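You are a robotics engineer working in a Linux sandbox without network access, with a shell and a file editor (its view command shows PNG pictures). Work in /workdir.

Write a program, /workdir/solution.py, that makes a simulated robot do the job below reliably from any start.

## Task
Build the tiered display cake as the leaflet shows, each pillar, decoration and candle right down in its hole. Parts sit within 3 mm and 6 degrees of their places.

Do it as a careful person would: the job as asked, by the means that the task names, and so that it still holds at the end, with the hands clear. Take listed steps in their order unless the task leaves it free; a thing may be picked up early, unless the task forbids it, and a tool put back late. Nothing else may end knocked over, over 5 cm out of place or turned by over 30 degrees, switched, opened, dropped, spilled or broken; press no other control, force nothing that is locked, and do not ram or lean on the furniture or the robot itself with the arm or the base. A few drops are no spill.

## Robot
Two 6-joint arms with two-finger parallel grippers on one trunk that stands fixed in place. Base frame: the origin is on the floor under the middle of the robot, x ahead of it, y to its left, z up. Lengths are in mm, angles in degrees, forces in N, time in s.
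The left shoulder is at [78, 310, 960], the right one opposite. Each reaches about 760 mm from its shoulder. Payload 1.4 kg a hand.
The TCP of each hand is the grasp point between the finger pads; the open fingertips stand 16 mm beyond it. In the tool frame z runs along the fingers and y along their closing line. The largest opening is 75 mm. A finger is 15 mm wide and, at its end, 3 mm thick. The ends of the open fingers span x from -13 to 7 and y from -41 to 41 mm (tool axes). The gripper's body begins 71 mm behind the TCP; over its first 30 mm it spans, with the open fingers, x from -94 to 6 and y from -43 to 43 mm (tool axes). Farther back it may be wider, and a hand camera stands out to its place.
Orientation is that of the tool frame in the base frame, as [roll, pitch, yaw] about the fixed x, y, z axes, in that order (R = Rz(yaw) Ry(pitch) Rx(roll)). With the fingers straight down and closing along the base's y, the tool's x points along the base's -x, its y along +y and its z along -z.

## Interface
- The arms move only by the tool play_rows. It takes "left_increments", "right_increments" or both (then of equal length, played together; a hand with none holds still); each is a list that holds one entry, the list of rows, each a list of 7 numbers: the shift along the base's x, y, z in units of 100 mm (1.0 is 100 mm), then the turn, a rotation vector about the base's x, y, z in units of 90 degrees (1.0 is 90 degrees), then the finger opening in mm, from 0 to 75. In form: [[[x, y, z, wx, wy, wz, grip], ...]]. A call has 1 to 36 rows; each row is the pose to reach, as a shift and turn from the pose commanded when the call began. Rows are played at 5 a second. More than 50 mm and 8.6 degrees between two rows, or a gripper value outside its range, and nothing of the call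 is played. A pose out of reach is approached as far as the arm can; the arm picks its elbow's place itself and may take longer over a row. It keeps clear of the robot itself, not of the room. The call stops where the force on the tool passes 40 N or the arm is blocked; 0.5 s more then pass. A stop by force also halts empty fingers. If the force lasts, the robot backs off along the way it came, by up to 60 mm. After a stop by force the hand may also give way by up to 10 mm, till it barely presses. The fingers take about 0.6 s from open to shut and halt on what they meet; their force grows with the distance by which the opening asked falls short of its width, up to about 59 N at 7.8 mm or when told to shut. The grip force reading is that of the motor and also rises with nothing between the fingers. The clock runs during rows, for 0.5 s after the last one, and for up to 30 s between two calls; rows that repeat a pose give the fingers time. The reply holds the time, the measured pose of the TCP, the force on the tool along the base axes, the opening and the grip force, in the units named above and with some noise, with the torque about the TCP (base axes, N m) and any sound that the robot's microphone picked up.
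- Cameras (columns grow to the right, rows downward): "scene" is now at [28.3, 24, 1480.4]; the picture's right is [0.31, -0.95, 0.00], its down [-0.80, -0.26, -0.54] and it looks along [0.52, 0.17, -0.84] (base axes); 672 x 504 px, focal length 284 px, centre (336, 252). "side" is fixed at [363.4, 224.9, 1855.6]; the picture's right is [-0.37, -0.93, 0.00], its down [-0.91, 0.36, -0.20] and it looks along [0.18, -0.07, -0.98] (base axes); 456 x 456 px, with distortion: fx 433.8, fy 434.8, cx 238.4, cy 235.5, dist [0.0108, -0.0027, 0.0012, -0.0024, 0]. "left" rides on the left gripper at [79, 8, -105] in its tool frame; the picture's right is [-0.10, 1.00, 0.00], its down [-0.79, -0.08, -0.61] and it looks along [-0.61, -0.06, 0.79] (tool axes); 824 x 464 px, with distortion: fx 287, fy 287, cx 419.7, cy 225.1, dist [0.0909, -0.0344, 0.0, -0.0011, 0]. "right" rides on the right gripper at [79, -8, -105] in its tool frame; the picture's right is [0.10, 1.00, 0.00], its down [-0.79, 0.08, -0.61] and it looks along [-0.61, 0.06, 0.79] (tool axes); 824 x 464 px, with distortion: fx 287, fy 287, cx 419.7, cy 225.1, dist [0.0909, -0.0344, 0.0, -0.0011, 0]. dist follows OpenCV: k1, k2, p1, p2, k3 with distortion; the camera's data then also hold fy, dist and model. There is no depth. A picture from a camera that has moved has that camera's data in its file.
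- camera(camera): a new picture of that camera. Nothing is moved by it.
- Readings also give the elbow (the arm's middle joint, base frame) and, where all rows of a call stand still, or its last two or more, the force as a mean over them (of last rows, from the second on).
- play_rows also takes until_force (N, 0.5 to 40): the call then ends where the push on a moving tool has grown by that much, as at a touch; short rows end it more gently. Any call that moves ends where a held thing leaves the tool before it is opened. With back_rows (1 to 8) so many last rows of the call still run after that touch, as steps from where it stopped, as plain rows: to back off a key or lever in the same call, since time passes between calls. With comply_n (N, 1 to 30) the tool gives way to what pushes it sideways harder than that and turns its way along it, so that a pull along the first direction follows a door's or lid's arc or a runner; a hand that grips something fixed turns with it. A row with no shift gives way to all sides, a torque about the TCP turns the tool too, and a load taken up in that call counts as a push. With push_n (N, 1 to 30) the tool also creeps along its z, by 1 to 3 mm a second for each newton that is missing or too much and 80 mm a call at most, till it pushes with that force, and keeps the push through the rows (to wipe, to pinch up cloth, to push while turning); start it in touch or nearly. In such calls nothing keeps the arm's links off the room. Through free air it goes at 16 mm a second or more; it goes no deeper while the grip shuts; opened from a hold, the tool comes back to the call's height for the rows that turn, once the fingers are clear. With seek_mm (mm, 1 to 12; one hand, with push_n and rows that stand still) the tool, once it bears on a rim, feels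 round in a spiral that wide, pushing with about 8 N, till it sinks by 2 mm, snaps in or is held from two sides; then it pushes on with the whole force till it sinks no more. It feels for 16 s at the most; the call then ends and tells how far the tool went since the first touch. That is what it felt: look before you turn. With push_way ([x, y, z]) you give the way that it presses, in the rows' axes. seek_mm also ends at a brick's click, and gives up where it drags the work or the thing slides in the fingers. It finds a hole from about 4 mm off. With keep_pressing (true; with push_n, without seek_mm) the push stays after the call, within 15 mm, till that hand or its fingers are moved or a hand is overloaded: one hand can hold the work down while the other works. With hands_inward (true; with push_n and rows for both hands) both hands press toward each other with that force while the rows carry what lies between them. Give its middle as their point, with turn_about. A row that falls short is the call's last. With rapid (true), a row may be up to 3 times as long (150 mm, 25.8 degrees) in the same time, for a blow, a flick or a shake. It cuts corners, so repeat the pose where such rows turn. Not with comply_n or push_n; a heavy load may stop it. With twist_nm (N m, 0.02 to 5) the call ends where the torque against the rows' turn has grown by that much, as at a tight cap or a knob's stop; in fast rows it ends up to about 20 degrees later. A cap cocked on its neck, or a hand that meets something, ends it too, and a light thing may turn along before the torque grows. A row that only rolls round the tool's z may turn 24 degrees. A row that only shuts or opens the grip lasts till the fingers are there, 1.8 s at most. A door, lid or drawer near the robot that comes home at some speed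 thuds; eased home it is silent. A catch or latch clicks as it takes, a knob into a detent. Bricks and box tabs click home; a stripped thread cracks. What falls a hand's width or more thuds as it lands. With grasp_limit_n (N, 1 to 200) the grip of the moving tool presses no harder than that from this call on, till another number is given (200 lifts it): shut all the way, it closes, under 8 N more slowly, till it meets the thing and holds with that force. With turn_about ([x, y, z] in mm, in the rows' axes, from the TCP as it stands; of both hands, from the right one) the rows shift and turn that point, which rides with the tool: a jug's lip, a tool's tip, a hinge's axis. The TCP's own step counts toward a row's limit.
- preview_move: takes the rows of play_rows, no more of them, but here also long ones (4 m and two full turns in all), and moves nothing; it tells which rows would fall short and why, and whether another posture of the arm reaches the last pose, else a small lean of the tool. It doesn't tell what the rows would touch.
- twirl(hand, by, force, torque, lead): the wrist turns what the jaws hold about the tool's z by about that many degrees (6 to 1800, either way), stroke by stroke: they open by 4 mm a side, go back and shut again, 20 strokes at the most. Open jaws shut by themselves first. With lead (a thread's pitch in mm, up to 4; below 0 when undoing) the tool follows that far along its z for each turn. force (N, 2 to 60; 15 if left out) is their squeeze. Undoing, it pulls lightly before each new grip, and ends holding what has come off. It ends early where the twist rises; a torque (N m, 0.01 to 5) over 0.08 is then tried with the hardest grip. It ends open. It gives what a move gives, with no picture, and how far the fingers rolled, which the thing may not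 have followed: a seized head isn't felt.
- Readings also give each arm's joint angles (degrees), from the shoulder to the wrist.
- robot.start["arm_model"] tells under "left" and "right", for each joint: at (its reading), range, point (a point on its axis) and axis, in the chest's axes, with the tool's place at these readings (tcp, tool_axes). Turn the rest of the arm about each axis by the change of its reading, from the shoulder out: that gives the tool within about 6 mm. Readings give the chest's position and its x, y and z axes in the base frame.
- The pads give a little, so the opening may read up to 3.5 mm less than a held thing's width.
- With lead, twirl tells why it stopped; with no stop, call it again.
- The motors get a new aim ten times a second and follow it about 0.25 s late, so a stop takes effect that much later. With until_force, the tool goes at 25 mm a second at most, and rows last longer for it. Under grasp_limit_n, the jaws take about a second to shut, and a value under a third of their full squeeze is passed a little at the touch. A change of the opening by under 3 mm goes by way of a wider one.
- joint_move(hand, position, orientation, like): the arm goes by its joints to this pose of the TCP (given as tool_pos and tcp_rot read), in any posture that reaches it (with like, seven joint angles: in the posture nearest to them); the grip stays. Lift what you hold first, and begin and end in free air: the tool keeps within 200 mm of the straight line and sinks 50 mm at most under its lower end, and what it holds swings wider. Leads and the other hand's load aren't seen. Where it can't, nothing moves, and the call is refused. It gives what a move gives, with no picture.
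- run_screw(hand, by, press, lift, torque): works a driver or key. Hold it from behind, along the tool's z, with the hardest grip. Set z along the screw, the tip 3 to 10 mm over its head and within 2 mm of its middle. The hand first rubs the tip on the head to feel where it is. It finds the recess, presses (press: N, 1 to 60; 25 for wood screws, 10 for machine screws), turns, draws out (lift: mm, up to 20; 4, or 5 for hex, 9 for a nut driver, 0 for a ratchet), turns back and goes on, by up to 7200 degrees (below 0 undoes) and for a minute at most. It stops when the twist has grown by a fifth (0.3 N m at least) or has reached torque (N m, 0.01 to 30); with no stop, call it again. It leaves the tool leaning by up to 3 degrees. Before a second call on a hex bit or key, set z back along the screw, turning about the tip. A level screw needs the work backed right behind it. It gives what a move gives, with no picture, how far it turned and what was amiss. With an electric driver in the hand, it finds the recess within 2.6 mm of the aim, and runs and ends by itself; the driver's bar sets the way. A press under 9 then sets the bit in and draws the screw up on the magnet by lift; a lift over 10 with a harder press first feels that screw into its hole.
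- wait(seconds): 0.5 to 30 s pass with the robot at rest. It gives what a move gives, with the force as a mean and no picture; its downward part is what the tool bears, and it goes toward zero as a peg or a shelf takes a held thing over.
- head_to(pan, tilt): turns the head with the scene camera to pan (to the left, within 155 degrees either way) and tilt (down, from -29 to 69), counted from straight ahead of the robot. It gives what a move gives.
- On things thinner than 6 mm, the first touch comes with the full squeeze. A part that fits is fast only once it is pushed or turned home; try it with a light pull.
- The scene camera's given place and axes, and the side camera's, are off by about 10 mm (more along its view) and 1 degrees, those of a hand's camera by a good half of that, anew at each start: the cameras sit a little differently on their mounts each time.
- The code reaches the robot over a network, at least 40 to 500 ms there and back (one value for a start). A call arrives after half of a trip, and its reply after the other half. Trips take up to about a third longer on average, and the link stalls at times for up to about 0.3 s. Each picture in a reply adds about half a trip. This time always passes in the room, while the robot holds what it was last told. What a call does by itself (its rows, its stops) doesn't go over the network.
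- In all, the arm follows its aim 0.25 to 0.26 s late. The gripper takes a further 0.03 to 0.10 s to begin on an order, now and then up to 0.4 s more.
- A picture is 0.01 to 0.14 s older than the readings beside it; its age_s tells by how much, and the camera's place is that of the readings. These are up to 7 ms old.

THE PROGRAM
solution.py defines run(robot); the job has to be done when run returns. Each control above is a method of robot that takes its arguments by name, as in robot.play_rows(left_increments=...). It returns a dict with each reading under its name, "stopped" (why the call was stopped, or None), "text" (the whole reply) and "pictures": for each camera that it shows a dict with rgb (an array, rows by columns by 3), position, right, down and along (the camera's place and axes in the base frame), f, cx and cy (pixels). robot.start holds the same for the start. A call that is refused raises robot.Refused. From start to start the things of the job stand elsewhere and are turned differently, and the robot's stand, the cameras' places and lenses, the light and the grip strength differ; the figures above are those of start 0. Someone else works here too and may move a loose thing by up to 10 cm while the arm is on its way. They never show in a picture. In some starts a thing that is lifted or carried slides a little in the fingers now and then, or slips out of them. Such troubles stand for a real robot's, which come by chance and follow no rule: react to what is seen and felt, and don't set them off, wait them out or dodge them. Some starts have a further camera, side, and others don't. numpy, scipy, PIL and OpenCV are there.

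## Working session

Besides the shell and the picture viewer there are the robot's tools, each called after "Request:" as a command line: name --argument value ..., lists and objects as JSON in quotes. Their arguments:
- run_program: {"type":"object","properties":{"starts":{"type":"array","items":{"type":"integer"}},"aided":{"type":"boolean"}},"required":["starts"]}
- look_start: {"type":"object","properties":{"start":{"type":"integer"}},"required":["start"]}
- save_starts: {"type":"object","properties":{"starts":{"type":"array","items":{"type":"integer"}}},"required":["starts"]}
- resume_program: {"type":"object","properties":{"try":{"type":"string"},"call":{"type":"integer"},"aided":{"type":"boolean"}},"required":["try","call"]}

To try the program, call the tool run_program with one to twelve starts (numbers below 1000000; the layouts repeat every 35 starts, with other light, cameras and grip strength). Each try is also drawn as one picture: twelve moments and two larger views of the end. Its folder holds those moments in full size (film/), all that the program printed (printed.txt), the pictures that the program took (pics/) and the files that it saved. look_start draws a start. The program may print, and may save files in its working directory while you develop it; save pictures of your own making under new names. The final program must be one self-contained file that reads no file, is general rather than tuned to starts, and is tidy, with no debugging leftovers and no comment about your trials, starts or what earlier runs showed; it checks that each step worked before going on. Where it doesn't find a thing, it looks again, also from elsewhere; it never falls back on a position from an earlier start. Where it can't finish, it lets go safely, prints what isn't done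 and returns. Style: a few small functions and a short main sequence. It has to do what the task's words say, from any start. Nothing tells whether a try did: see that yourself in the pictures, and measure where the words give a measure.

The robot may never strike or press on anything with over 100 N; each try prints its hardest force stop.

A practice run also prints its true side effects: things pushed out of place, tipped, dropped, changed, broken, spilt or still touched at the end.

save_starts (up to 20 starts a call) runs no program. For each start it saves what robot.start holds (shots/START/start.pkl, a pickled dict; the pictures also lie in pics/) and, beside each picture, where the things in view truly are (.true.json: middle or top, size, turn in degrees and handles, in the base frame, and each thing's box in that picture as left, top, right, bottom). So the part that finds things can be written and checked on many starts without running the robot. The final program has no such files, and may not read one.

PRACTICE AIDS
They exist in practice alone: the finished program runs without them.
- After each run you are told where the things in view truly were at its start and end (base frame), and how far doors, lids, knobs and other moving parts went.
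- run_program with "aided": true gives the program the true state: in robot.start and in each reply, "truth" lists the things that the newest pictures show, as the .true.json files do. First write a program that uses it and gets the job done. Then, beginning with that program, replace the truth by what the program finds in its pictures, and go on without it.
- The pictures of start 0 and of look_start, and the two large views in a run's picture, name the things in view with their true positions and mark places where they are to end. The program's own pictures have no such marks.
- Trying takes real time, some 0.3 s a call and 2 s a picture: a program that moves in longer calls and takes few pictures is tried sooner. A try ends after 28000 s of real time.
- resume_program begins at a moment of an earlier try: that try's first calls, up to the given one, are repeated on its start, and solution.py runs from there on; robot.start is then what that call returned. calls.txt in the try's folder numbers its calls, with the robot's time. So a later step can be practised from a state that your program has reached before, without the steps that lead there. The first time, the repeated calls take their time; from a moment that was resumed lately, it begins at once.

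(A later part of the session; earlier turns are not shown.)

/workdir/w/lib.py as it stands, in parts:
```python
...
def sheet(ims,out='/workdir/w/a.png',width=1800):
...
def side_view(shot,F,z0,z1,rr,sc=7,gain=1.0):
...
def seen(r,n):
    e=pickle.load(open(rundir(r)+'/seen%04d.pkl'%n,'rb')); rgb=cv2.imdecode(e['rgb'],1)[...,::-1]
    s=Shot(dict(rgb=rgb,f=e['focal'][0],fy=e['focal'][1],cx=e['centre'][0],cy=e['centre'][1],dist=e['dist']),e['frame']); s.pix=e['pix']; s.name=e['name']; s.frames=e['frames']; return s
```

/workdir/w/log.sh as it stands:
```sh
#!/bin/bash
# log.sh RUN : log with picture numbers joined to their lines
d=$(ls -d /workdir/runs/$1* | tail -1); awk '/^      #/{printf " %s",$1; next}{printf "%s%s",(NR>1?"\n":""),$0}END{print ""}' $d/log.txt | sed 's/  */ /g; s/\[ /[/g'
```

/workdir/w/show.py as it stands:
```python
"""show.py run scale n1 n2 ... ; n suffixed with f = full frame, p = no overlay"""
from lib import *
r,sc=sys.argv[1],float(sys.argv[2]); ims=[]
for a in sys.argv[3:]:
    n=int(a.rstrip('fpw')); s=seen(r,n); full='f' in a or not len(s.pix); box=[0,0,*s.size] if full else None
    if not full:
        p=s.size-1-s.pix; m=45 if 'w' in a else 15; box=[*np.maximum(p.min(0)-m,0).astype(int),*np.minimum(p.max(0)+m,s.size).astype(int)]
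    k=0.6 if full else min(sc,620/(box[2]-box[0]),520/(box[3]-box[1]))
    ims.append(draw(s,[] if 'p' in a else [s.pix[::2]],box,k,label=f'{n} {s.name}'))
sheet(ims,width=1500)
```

```bash
cd /workdir; w/log.sh 021 | grep -E 'PLAN|SEATED|CHECK|tip|UNSEEN|gripped|STOP|SOUND|side view' | cut -c1-110 | head -100; w/log.sh 021 | tail -22
```

```text
PLAN pillar left [40.0 37.5 -15.0 14.8 30.0] [500.6 462.0 782.0]
 gripped pillar 21.60 [-0.2 0.0 -0.2 -0.1 0.1 0.0] 15.70
 tip [-2.8 0.0 62.8] tilt [-0.3 0.1 -0.2]
 side view 208 0.75
 tip [-1.6 0.5 43.6] tilt [0.7 1.6 -0.6]
 tip [2.8 -1.7 36.7] tilt [0.1 -0.2 -0.2]
 tip [2.3 -0.4 36.6] tilt [0.2 -0.1 0.1]
 tip [-2.4 1.3 25.7] tilt [0.5 1.8 0.2]
 tip [1.3 -0.3 0.6] tilt [0.2 -0.4 0.0]
SEATED pillar True [0.1 -0.0 0.6 -0.5 -1.1 0.0]
CHECK pillar call 131 sim 351.80 real 286 cpu 13
PLAN pillar left [40.0 37.5 -7.5 14.8 28.2] [501.3 514.1 782.0]
 gripped pillar 21.50 [-0.3 0.3 0.2 0.0 0.1 0.1] 16.30
 tip [-2.3 0.5 60.8] tilt [-0.3 -0.7 0.2]
 side view 151 0.64
 tip [-0.7 -0.4 43.6] tilt [0.2 0.6 -0.3]
 tip [1.6 0.1 36.9] tilt [0.1 0.1 -0.0]
 tip [0.8 -0.7 23.3] tilt [-0.2 2.6 -2.9]
 tip [2.4 -0.6 0.6] tilt [-0.2 -1.2 0.1]
SEATED pillar True [0.0 -0.2 0.3 -0.6 0.4 -0.0]
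CHECK pillar call 162 sim 443.90 real 367 cpu 23
PLAN pillar left [40.0 37.5 -22.5 14.8 28.8] [502.1 565.2 782.0]
 gripped pillar 21.60 [-0.1 -0.3 -0.3 0.0 0.1 0.1] 15.50
 tip [-0.6 3.4 59.9] tilt [-0.4 -0.3 1.7]
 side view 227 0.83
 tip [-2.8 1.7 40.2] tilt [0.1 0.3 0.2]
 tip [-0.0 -1.8 37.5] tilt [-0.0 0.5 -0.2]
 tip [2.0 -0.5 36.9] tilt [-0.1 -0.1 -0.1]
 tip [0.2 1.1 21.6] tilt [0.2 0.9 0.1]
 tip [0.9 0.9 1.3] tilt [0.4 0.4 0.1]
SEATED pillar True [-0.0 0.0 0.2 -0.2 -0.3 -0.0]
CHECK pillar call 198 sim 550.30 real 465 cpu 34
PLAN pillar left [40.0 37.5 -7.5 30.0 30.0] [503.6 615.0 782.0]
 gripped pillar 21.60 [-0.2 0.3 0.0 0.0 0.0 0.0] 16.60
 tip [-0.0 1.2 62.7] tilt [0.5 -0.4 0.3]
 side view 191 0.67
 tip [-2.0 -0.4 43.9] tilt [0.4 0.8 -0.3]
 tip [2.6 -0.4 37.2] tilt [-0.1 0.2 0.1]
 tip [-0.6 -0.1 23.5] tilt [0.1 1.2 0.1]
 tip [0.8 -0.6 0.7] tilt [-0.4 -0.2 -0.0]
SEATED pillar True [0.7 -0.2 -0.2 -0.1 -0.5 0.0]
CHECK pillar call 229 sim 642.20 real 546 cpu 41
PLAN rose left [15.0 37.5 0.0 8.8 12.8] [446.4 619.4 782.0]
 gripped rose 30.10 [0.1 -0.2 -0.3 -0.0 -0.1 -0.0] 15.20
 tip [2.0 -2.2 55.0] tilt [0.9 -1.0 -1.2]
 side view 151 0.54
 tip [-3.0 -0.1 33.8] tilt [0.4 1.4 -0.1]
 tip [2.4 0.0 31.4] tilt [-0.3 -0.1 0.0]
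 tip [-1.0 0.6 15.2] tilt [-0.1 1.3 -0.0]
 tip [0.1 -0.4 1.1] tilt [-0.1 -0.2 0.0]
SEATED rose True [-0.0 -0.2 0.3 0.8 0.3 0.0]
CHECK rose call 260 sim 739.00 real 637 cpu 54
PLAN rose left [10.0 37.5 -82.5 9.2 13.2] [444.3 568.4 782.0]
 gripped rose 30.00 [0.0 0.3 0.5 0.0 0.1 0.0] 14.10
 tip [-0.2 5.4 53.4] tilt [-1.0 0.4 1.5]
 side view 235 0.95
 tip [-0.9 2.4 38.1] tilt [0.0 0.3 -0.1]
 tip [1.0 -1.1 29.6] tilt [-0.1 0.3 -0.3]
 tip [-1.7 0.3 15.8] tilt [0.9 1.6 -0.2]
 tip [-0.8 0.4 0.0] tilt [0.0 0.4 -0.1]
SEATED rose True [0.1 0.6 -0.3 -0.9 0.2 -0.0]
CHECK rose call 293 sim 844.00 real 726 cpu 67
PLAN rose left [40.0 37.5 -37.5 7.9 11.9] [440.5 467.2 782.0]
 gripped rose 30.10 [0.0 0.0 0.0 0.0 -0.0 0.1] 15.90
 tip [5.4 -5.0 58.0] tilt [-1.5 0.2 0.0]
 side view 139 0.64
 tip [-3.3 -0.2 36.4] tilt [0.2 0.8 -0.2]
 tip [2.1 -0.2 28.8] tilt [0.2 0.4 -0.1]
 tip [-2.0 -0.0 13.9] tilt [0.4 2.6 -0.0]
 tip [0.2 -0.7 0.1] tilt [-0.2 0.6 0.1]
SEATED rose True [0.2 0.3 0.6 -0.7 0.7 0.0]
CHECK rose call 325 sim 941.60 real 818 cpu 76
PLAN rose left [40.0 30.0 -15.0 7.9 11.9] [446.9 514.2 782.0]
 gripped rose 30.20 [-0.1 0.0 0.0 0.0 0.0 0.0] 16.30
 tip [0.8 8.9 53.1] tilt [0.4 -0.2 0.9]
 side view 224 0.65
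 tip [-2.9 1.6 35.4] tilt [0.4 1.5 -0.1]
 tip [1.7 -0.5 29.1] tilt [-0.0 0.2 -0.3]
 tip [-2.1 1.4 14.5] tilt [0.9 2.4 -0.3]
 tip [0.1 0.4 -0.2] tilt [0.3 0.0 0.4]
SEATED rose True [0.0 0.1 -0.1 -0.1 0.4 -0.0]
CHECK rose call 356 sim 1033.80 real 910 cpu 85
PLAN pink tier left [45.0 -7.5 -7.5 30.0 30.0] [689.4 399.9 813.4]
 gripped pink tier 12.10 [0.1 0.0 0.1 0.0 0.0 0.0] 40.40
 tip [0.1 0.4 -0.2] tilt [0.3 0.0 0.4]
 sight left large tier [0.8 1.5 1.0 0.0 -0.3 0.2] share 0.57 1010 #188
 sight right large tier [0.0 -1.7 -0.5 0.0 0.1 -0.1] share 0.64 1270 #189
 refit rose 2 [0.0 0.1 -0.1 -0.1 0.4 -0.0] share 0.55 209 sd [0.4 0.4 0.2 1.9 1.9 2.0] #190 #191
SEATED rose True [0.0 0.1 -0.1 -0.1 0.4 -0.0]
 travel right [230.0 -530.0 1050.0] rise 0 0 spare 12.0 [30.0 30.0] 32
CHECK rose call 356 sim 1033.80 real 910 cpu 85
PLAN pink tier left [45.0 -7.5 -7.5 30.0 30.0] [689.4 399.9 813.4]
 travel left [683.9 401.4 884.6] rise 30 0 spare 2.0 [19.7 28.2] 19
 sight left pink tier [-2.3 17.9 -5.8 1.2 0.8 0.0] share 0.89 174 #192
 sight left pink tier [-0.5 2.2 1.2 0.1 -0.8 0.1] share 0.76 261 #193
 settle [0.3 -0.6 -4.0 -0.2 0.1 0.0]
 settle [-0.8 -0.3 1.5 0.0 0.2 -0.1]
 grasp miss [-0.8 -0.3 1.5 0.0 0.2 -0.1]
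 gripped pink tier 12.10 [0.1 0.0 0.1 0.0 0.0 0.0] 40.40
 lifted 12.10 [-5.5 -1.3 -6.8 -0.5 1.8 0.0] [0.1 0.0 -3.2]
 settle [-4.6 -0.9 -12.8 -0.3 2.0 0.1]
 settle [-3.4 -0.3 -0.8 -0.2 1.1 0.2]
 settle [-2.6 -0.2 -6.9 -0.1 0.4 0.1]
 refit pink tier 1 [0.8 -0.2 1.1 -0.0 -0.1 0.1] share 0.84 225 sd [0.2 0.1 0.1 0.1 0.2 0.5] #194
 travel left [467.3 189.8 1008.2] rise 60 0 spare 1.8 [8.9 29.5] 19
 sight left large tier [0.0 0.0 0.0 0.0 0.0 -12.0] share 0.00 0 #195
```

```bash
cd /workdir/w && ../w/log.sh 021 | sed -n '1,32p' | cut -c1-130; ../w/log.sh 021 | grep -A22 'PLAN rose left \[40.0 30' | grep refit;  python3 show.py 021 4 193f 194f 195f 188f 189f 180w 181w 14w 15w
```

```text
PLAN pillar left [40.0 37.5 -15.0 14.8 30.0] [500.6 462.0 782.0]
 travel left [496.2 459.0 883.7] rise 30 0 spare 9.2 [24.9 27.2] 16
 sight left high rack [-1.2 2.0 -0.1 -0.1 -0.2 -0.1] share 0.77 1036 #1
 refit pillar 1 [0.1 0.0 0.3 0.3 -0.5 0.0] share 0.96 177 sd [0.3 0.3 0.3 0.3 0.4 0.5] #2
 sight left high rack [-0.1 0.3 -0.2 0.1 -0.0 -0.0] share 0.69 1073 #3
 refit pillar 1 [0.1 0.1 -0.0 0.1 -0.2 -0.0] share 0.84 180 sd [0.4 0.3 0.2 0.5 0.7 0.5] #4
 settle [0.6 -0.5 0.5 0.2 -0.1 -0.2]
 grasp miss [0.6 -0.5 0.5 0.2 -0.1 -0.2]
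 gripped pillar 21.60 [-0.2 0.0 -0.2 -0.1 0.1 0.0] 15.70
 lifted 21.60 [0.3 0.0 1.4 -0.0 -0.1 0.0] [0.4 -0.1 -2.7]
 settle [0.0 0.1 0.5 -0.1 -0.2 -0.1]
 refit pillar 1 [0.0 -1.0 0.6 -0.7 -0.1 -0.0] share 0.85 196 sd [0.4 0.3 0.3 0.4 0.6 0.8] #5
 travel left [499.8 155.9 942.4] rise 30 0 spare 2.5 [16.3 28.7] 17
 sight left large tier [0.9 -0.5 0.8 0.3 0.1 0.2] share 1.00 73 #6
 refit pillar 1 [-0.5 0.2 0.4 0.0 0.1 0.0] share 0.69 196 sd [0.5 0.2 0.3 0.5 0.9 0.8] #7
 tip [-2.8 0.0 62.8] tilt [-0.3 0.1 -0.2]
 side view 208 0.75
 travel right [496.4 68.2 892.9] rise 0 0 spare 12.0 [30.0 30.0] 35
 sight left large tier [0.9 0.7 -0.4 -0.4 -0.9 0.7] share 0.98 123 #8
 sight right large tier [-4.4 3.1 -5.8 -0.5 4.4 0.2] share 0.82 473 #9
 refit pillar 2 [1.7 -0.7 -1.1 0.2 0.5 0.0] share 0.70 365 sd [0.2 0.2 0.2 0.3 0.3 0.8] #10 #11
 tip [-1.6 0.5 43.6] tilt [0.7 1.6 -0.6]
 settle [-1.0 1.2 -1.7 0.1 0.4 0.1]
 settle [0.5 0.1 -1.1 0.1 0.0 0.0]
 sight left large tier [-0.7 1.4 -0.3 0.2 0.3 0.2] share 0.99 131 #12
 sight right large tier [0.4 -1.7 -0.0 -0.0 0.1 -0.5] share 0.81 445 #13
 refit pillar 2 [0.1 0.0 0.2 0.2 0.1 -0.0] share 0.71 366 sd [0.2 0.1 0.2 0.3 0.3 0.8] #14 #15
 tip [2.8 -1.7 36.7] tilt [0.1 -0.2 -0.2]
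 settle [-0.6 0.4 -1.4 -0.0 0.3 -0.1]
 settle [0.1 -0.8 -0.5 0.1 -0.0 -0.1]
 sight left large tier [-0.3 -0.7 -0.1 0.0 0.1 -0.2] share 0.97 135 #16
 sight right large tier [0.4 0.0 0.1 -0.0 0.0 -0.1] share 0.82 449 #17
 refit rose 1 [-0.0 -0.0 -0.1 0.0 -0.1 -0.0] share 0.51 116 sd [0.5 0.4 0.5 1.3 1.3 0.5] #170
 refit rose 1 [-0.1 0.1 -0.1 -0.1 -0.0 -0.0] share 0.59 99 sd [0.6 0.4 0.4 1.2 1.4 0.5] #172
 refit rose 1 [0.3 0.1 0.2 -0.2 0.5 0.0] share 0.67 78 sd [1.5 0.7 0.6 1.4 2.5 0.8] #173
 refit rose 1 [-0.0 0.0 0.1 0.1 0.3 0.0] share 0.64 78 sd [1.5 0.6 0.6 1.2 2.5 0.8] #175
 refit rose 2 [-1.0 0.3 0.3 0.2 0.7 0.0] share 0.72 131 sd [0.6 0.4 0.2 1.1 2.2 0.8] #178 #179
```

View /workdir/w/a.png

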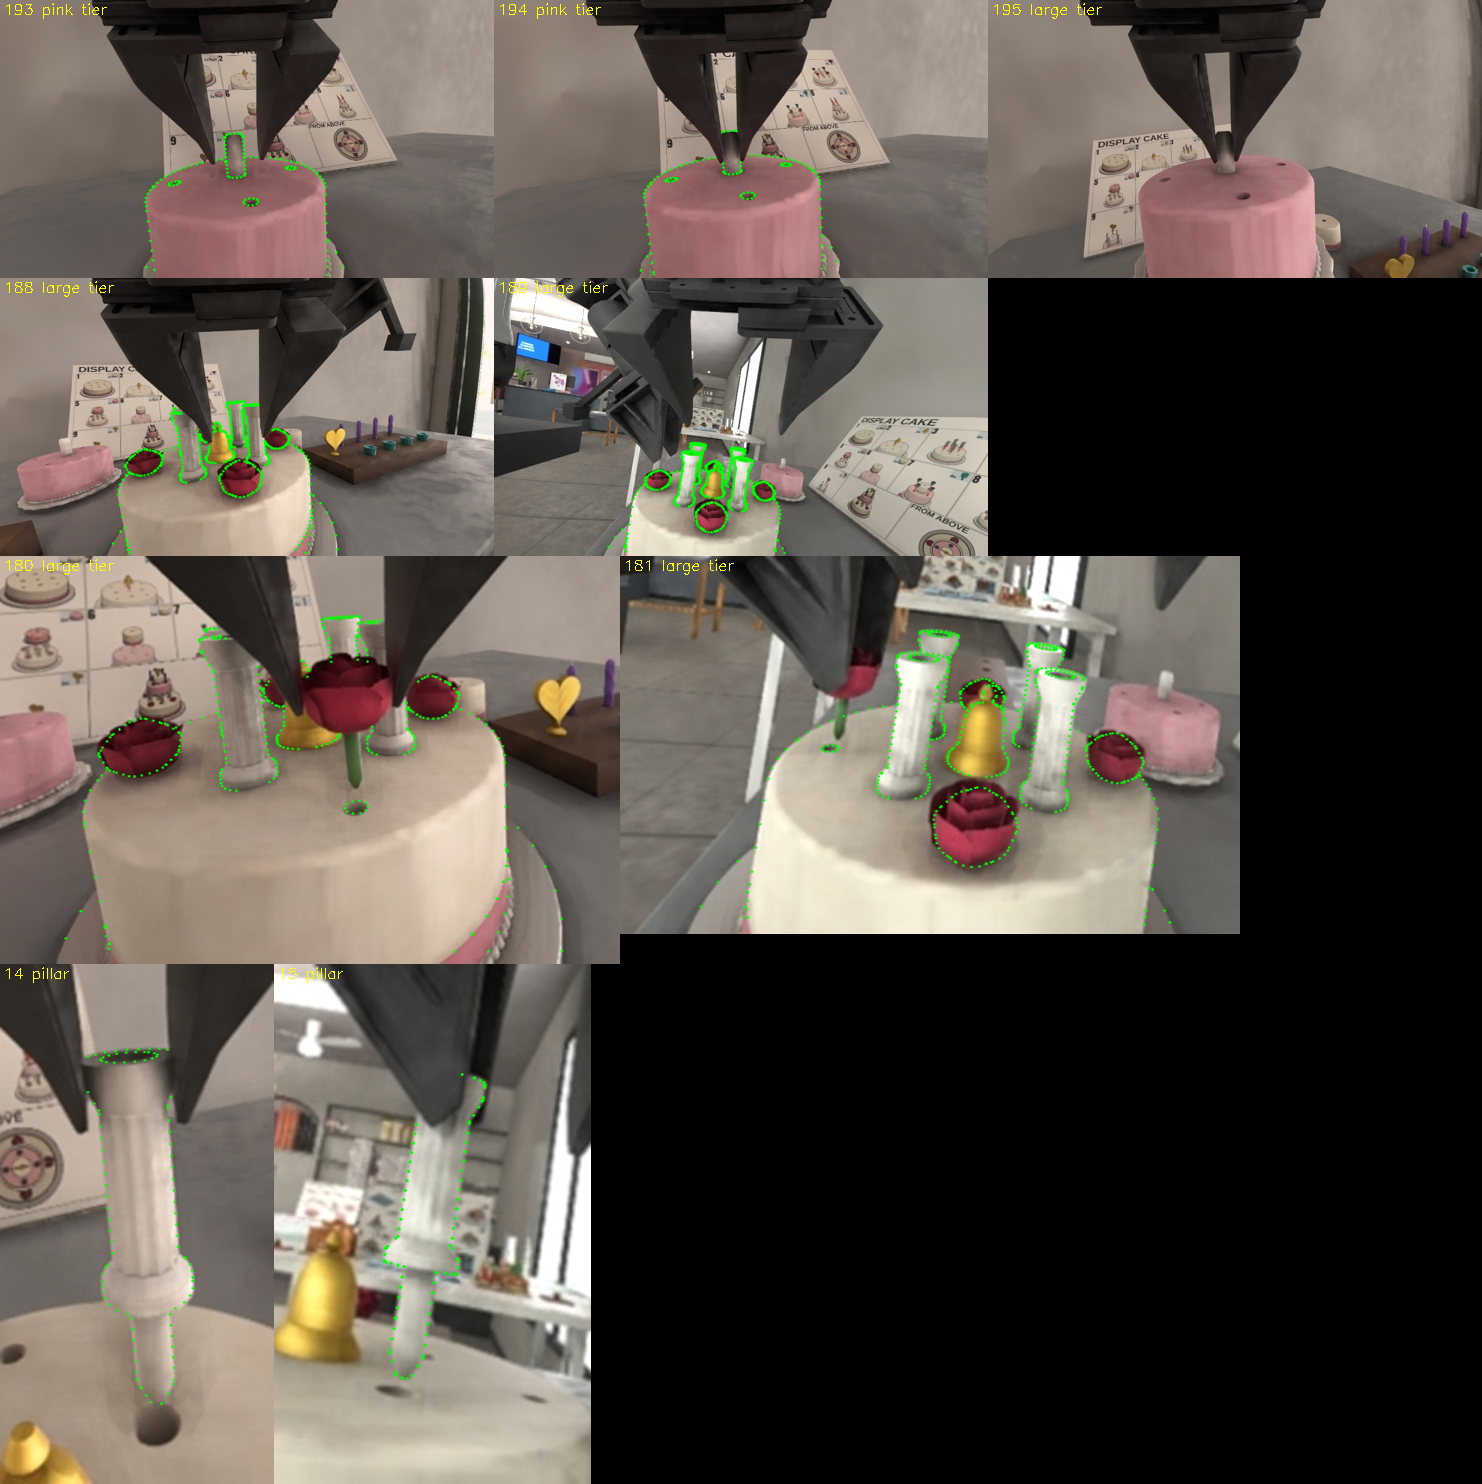

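```bash
cd /workdir/w && ../w/log.sh 021 | grep -E 'refit rose 2' | awk '{print $(NF-1),$NF}' | tr '\n' ' '; cat > t.py <<'EOF'
from lib import *
ims=[]
for n in map(int,sys.argv[5:]):
    s=seen(sys.argv[1],n); ims.append(side_view(s,s.frames[0],float(sys.argv[2]),float(sys.argv[3]),float(sys.argv[4]),7,1.6))
sheet(ims,width=1500)
EOF
python3 t.py 021 -30 30 22 182 183 158 159 134 135 110 111
```

```text
#109 #110 #113 #114 #121 #122 #132 #133 #136 #137 #144 #145 #155 #156 #159 #160 #167 #168 #178 #179 #182 #183 #190 #191 
```

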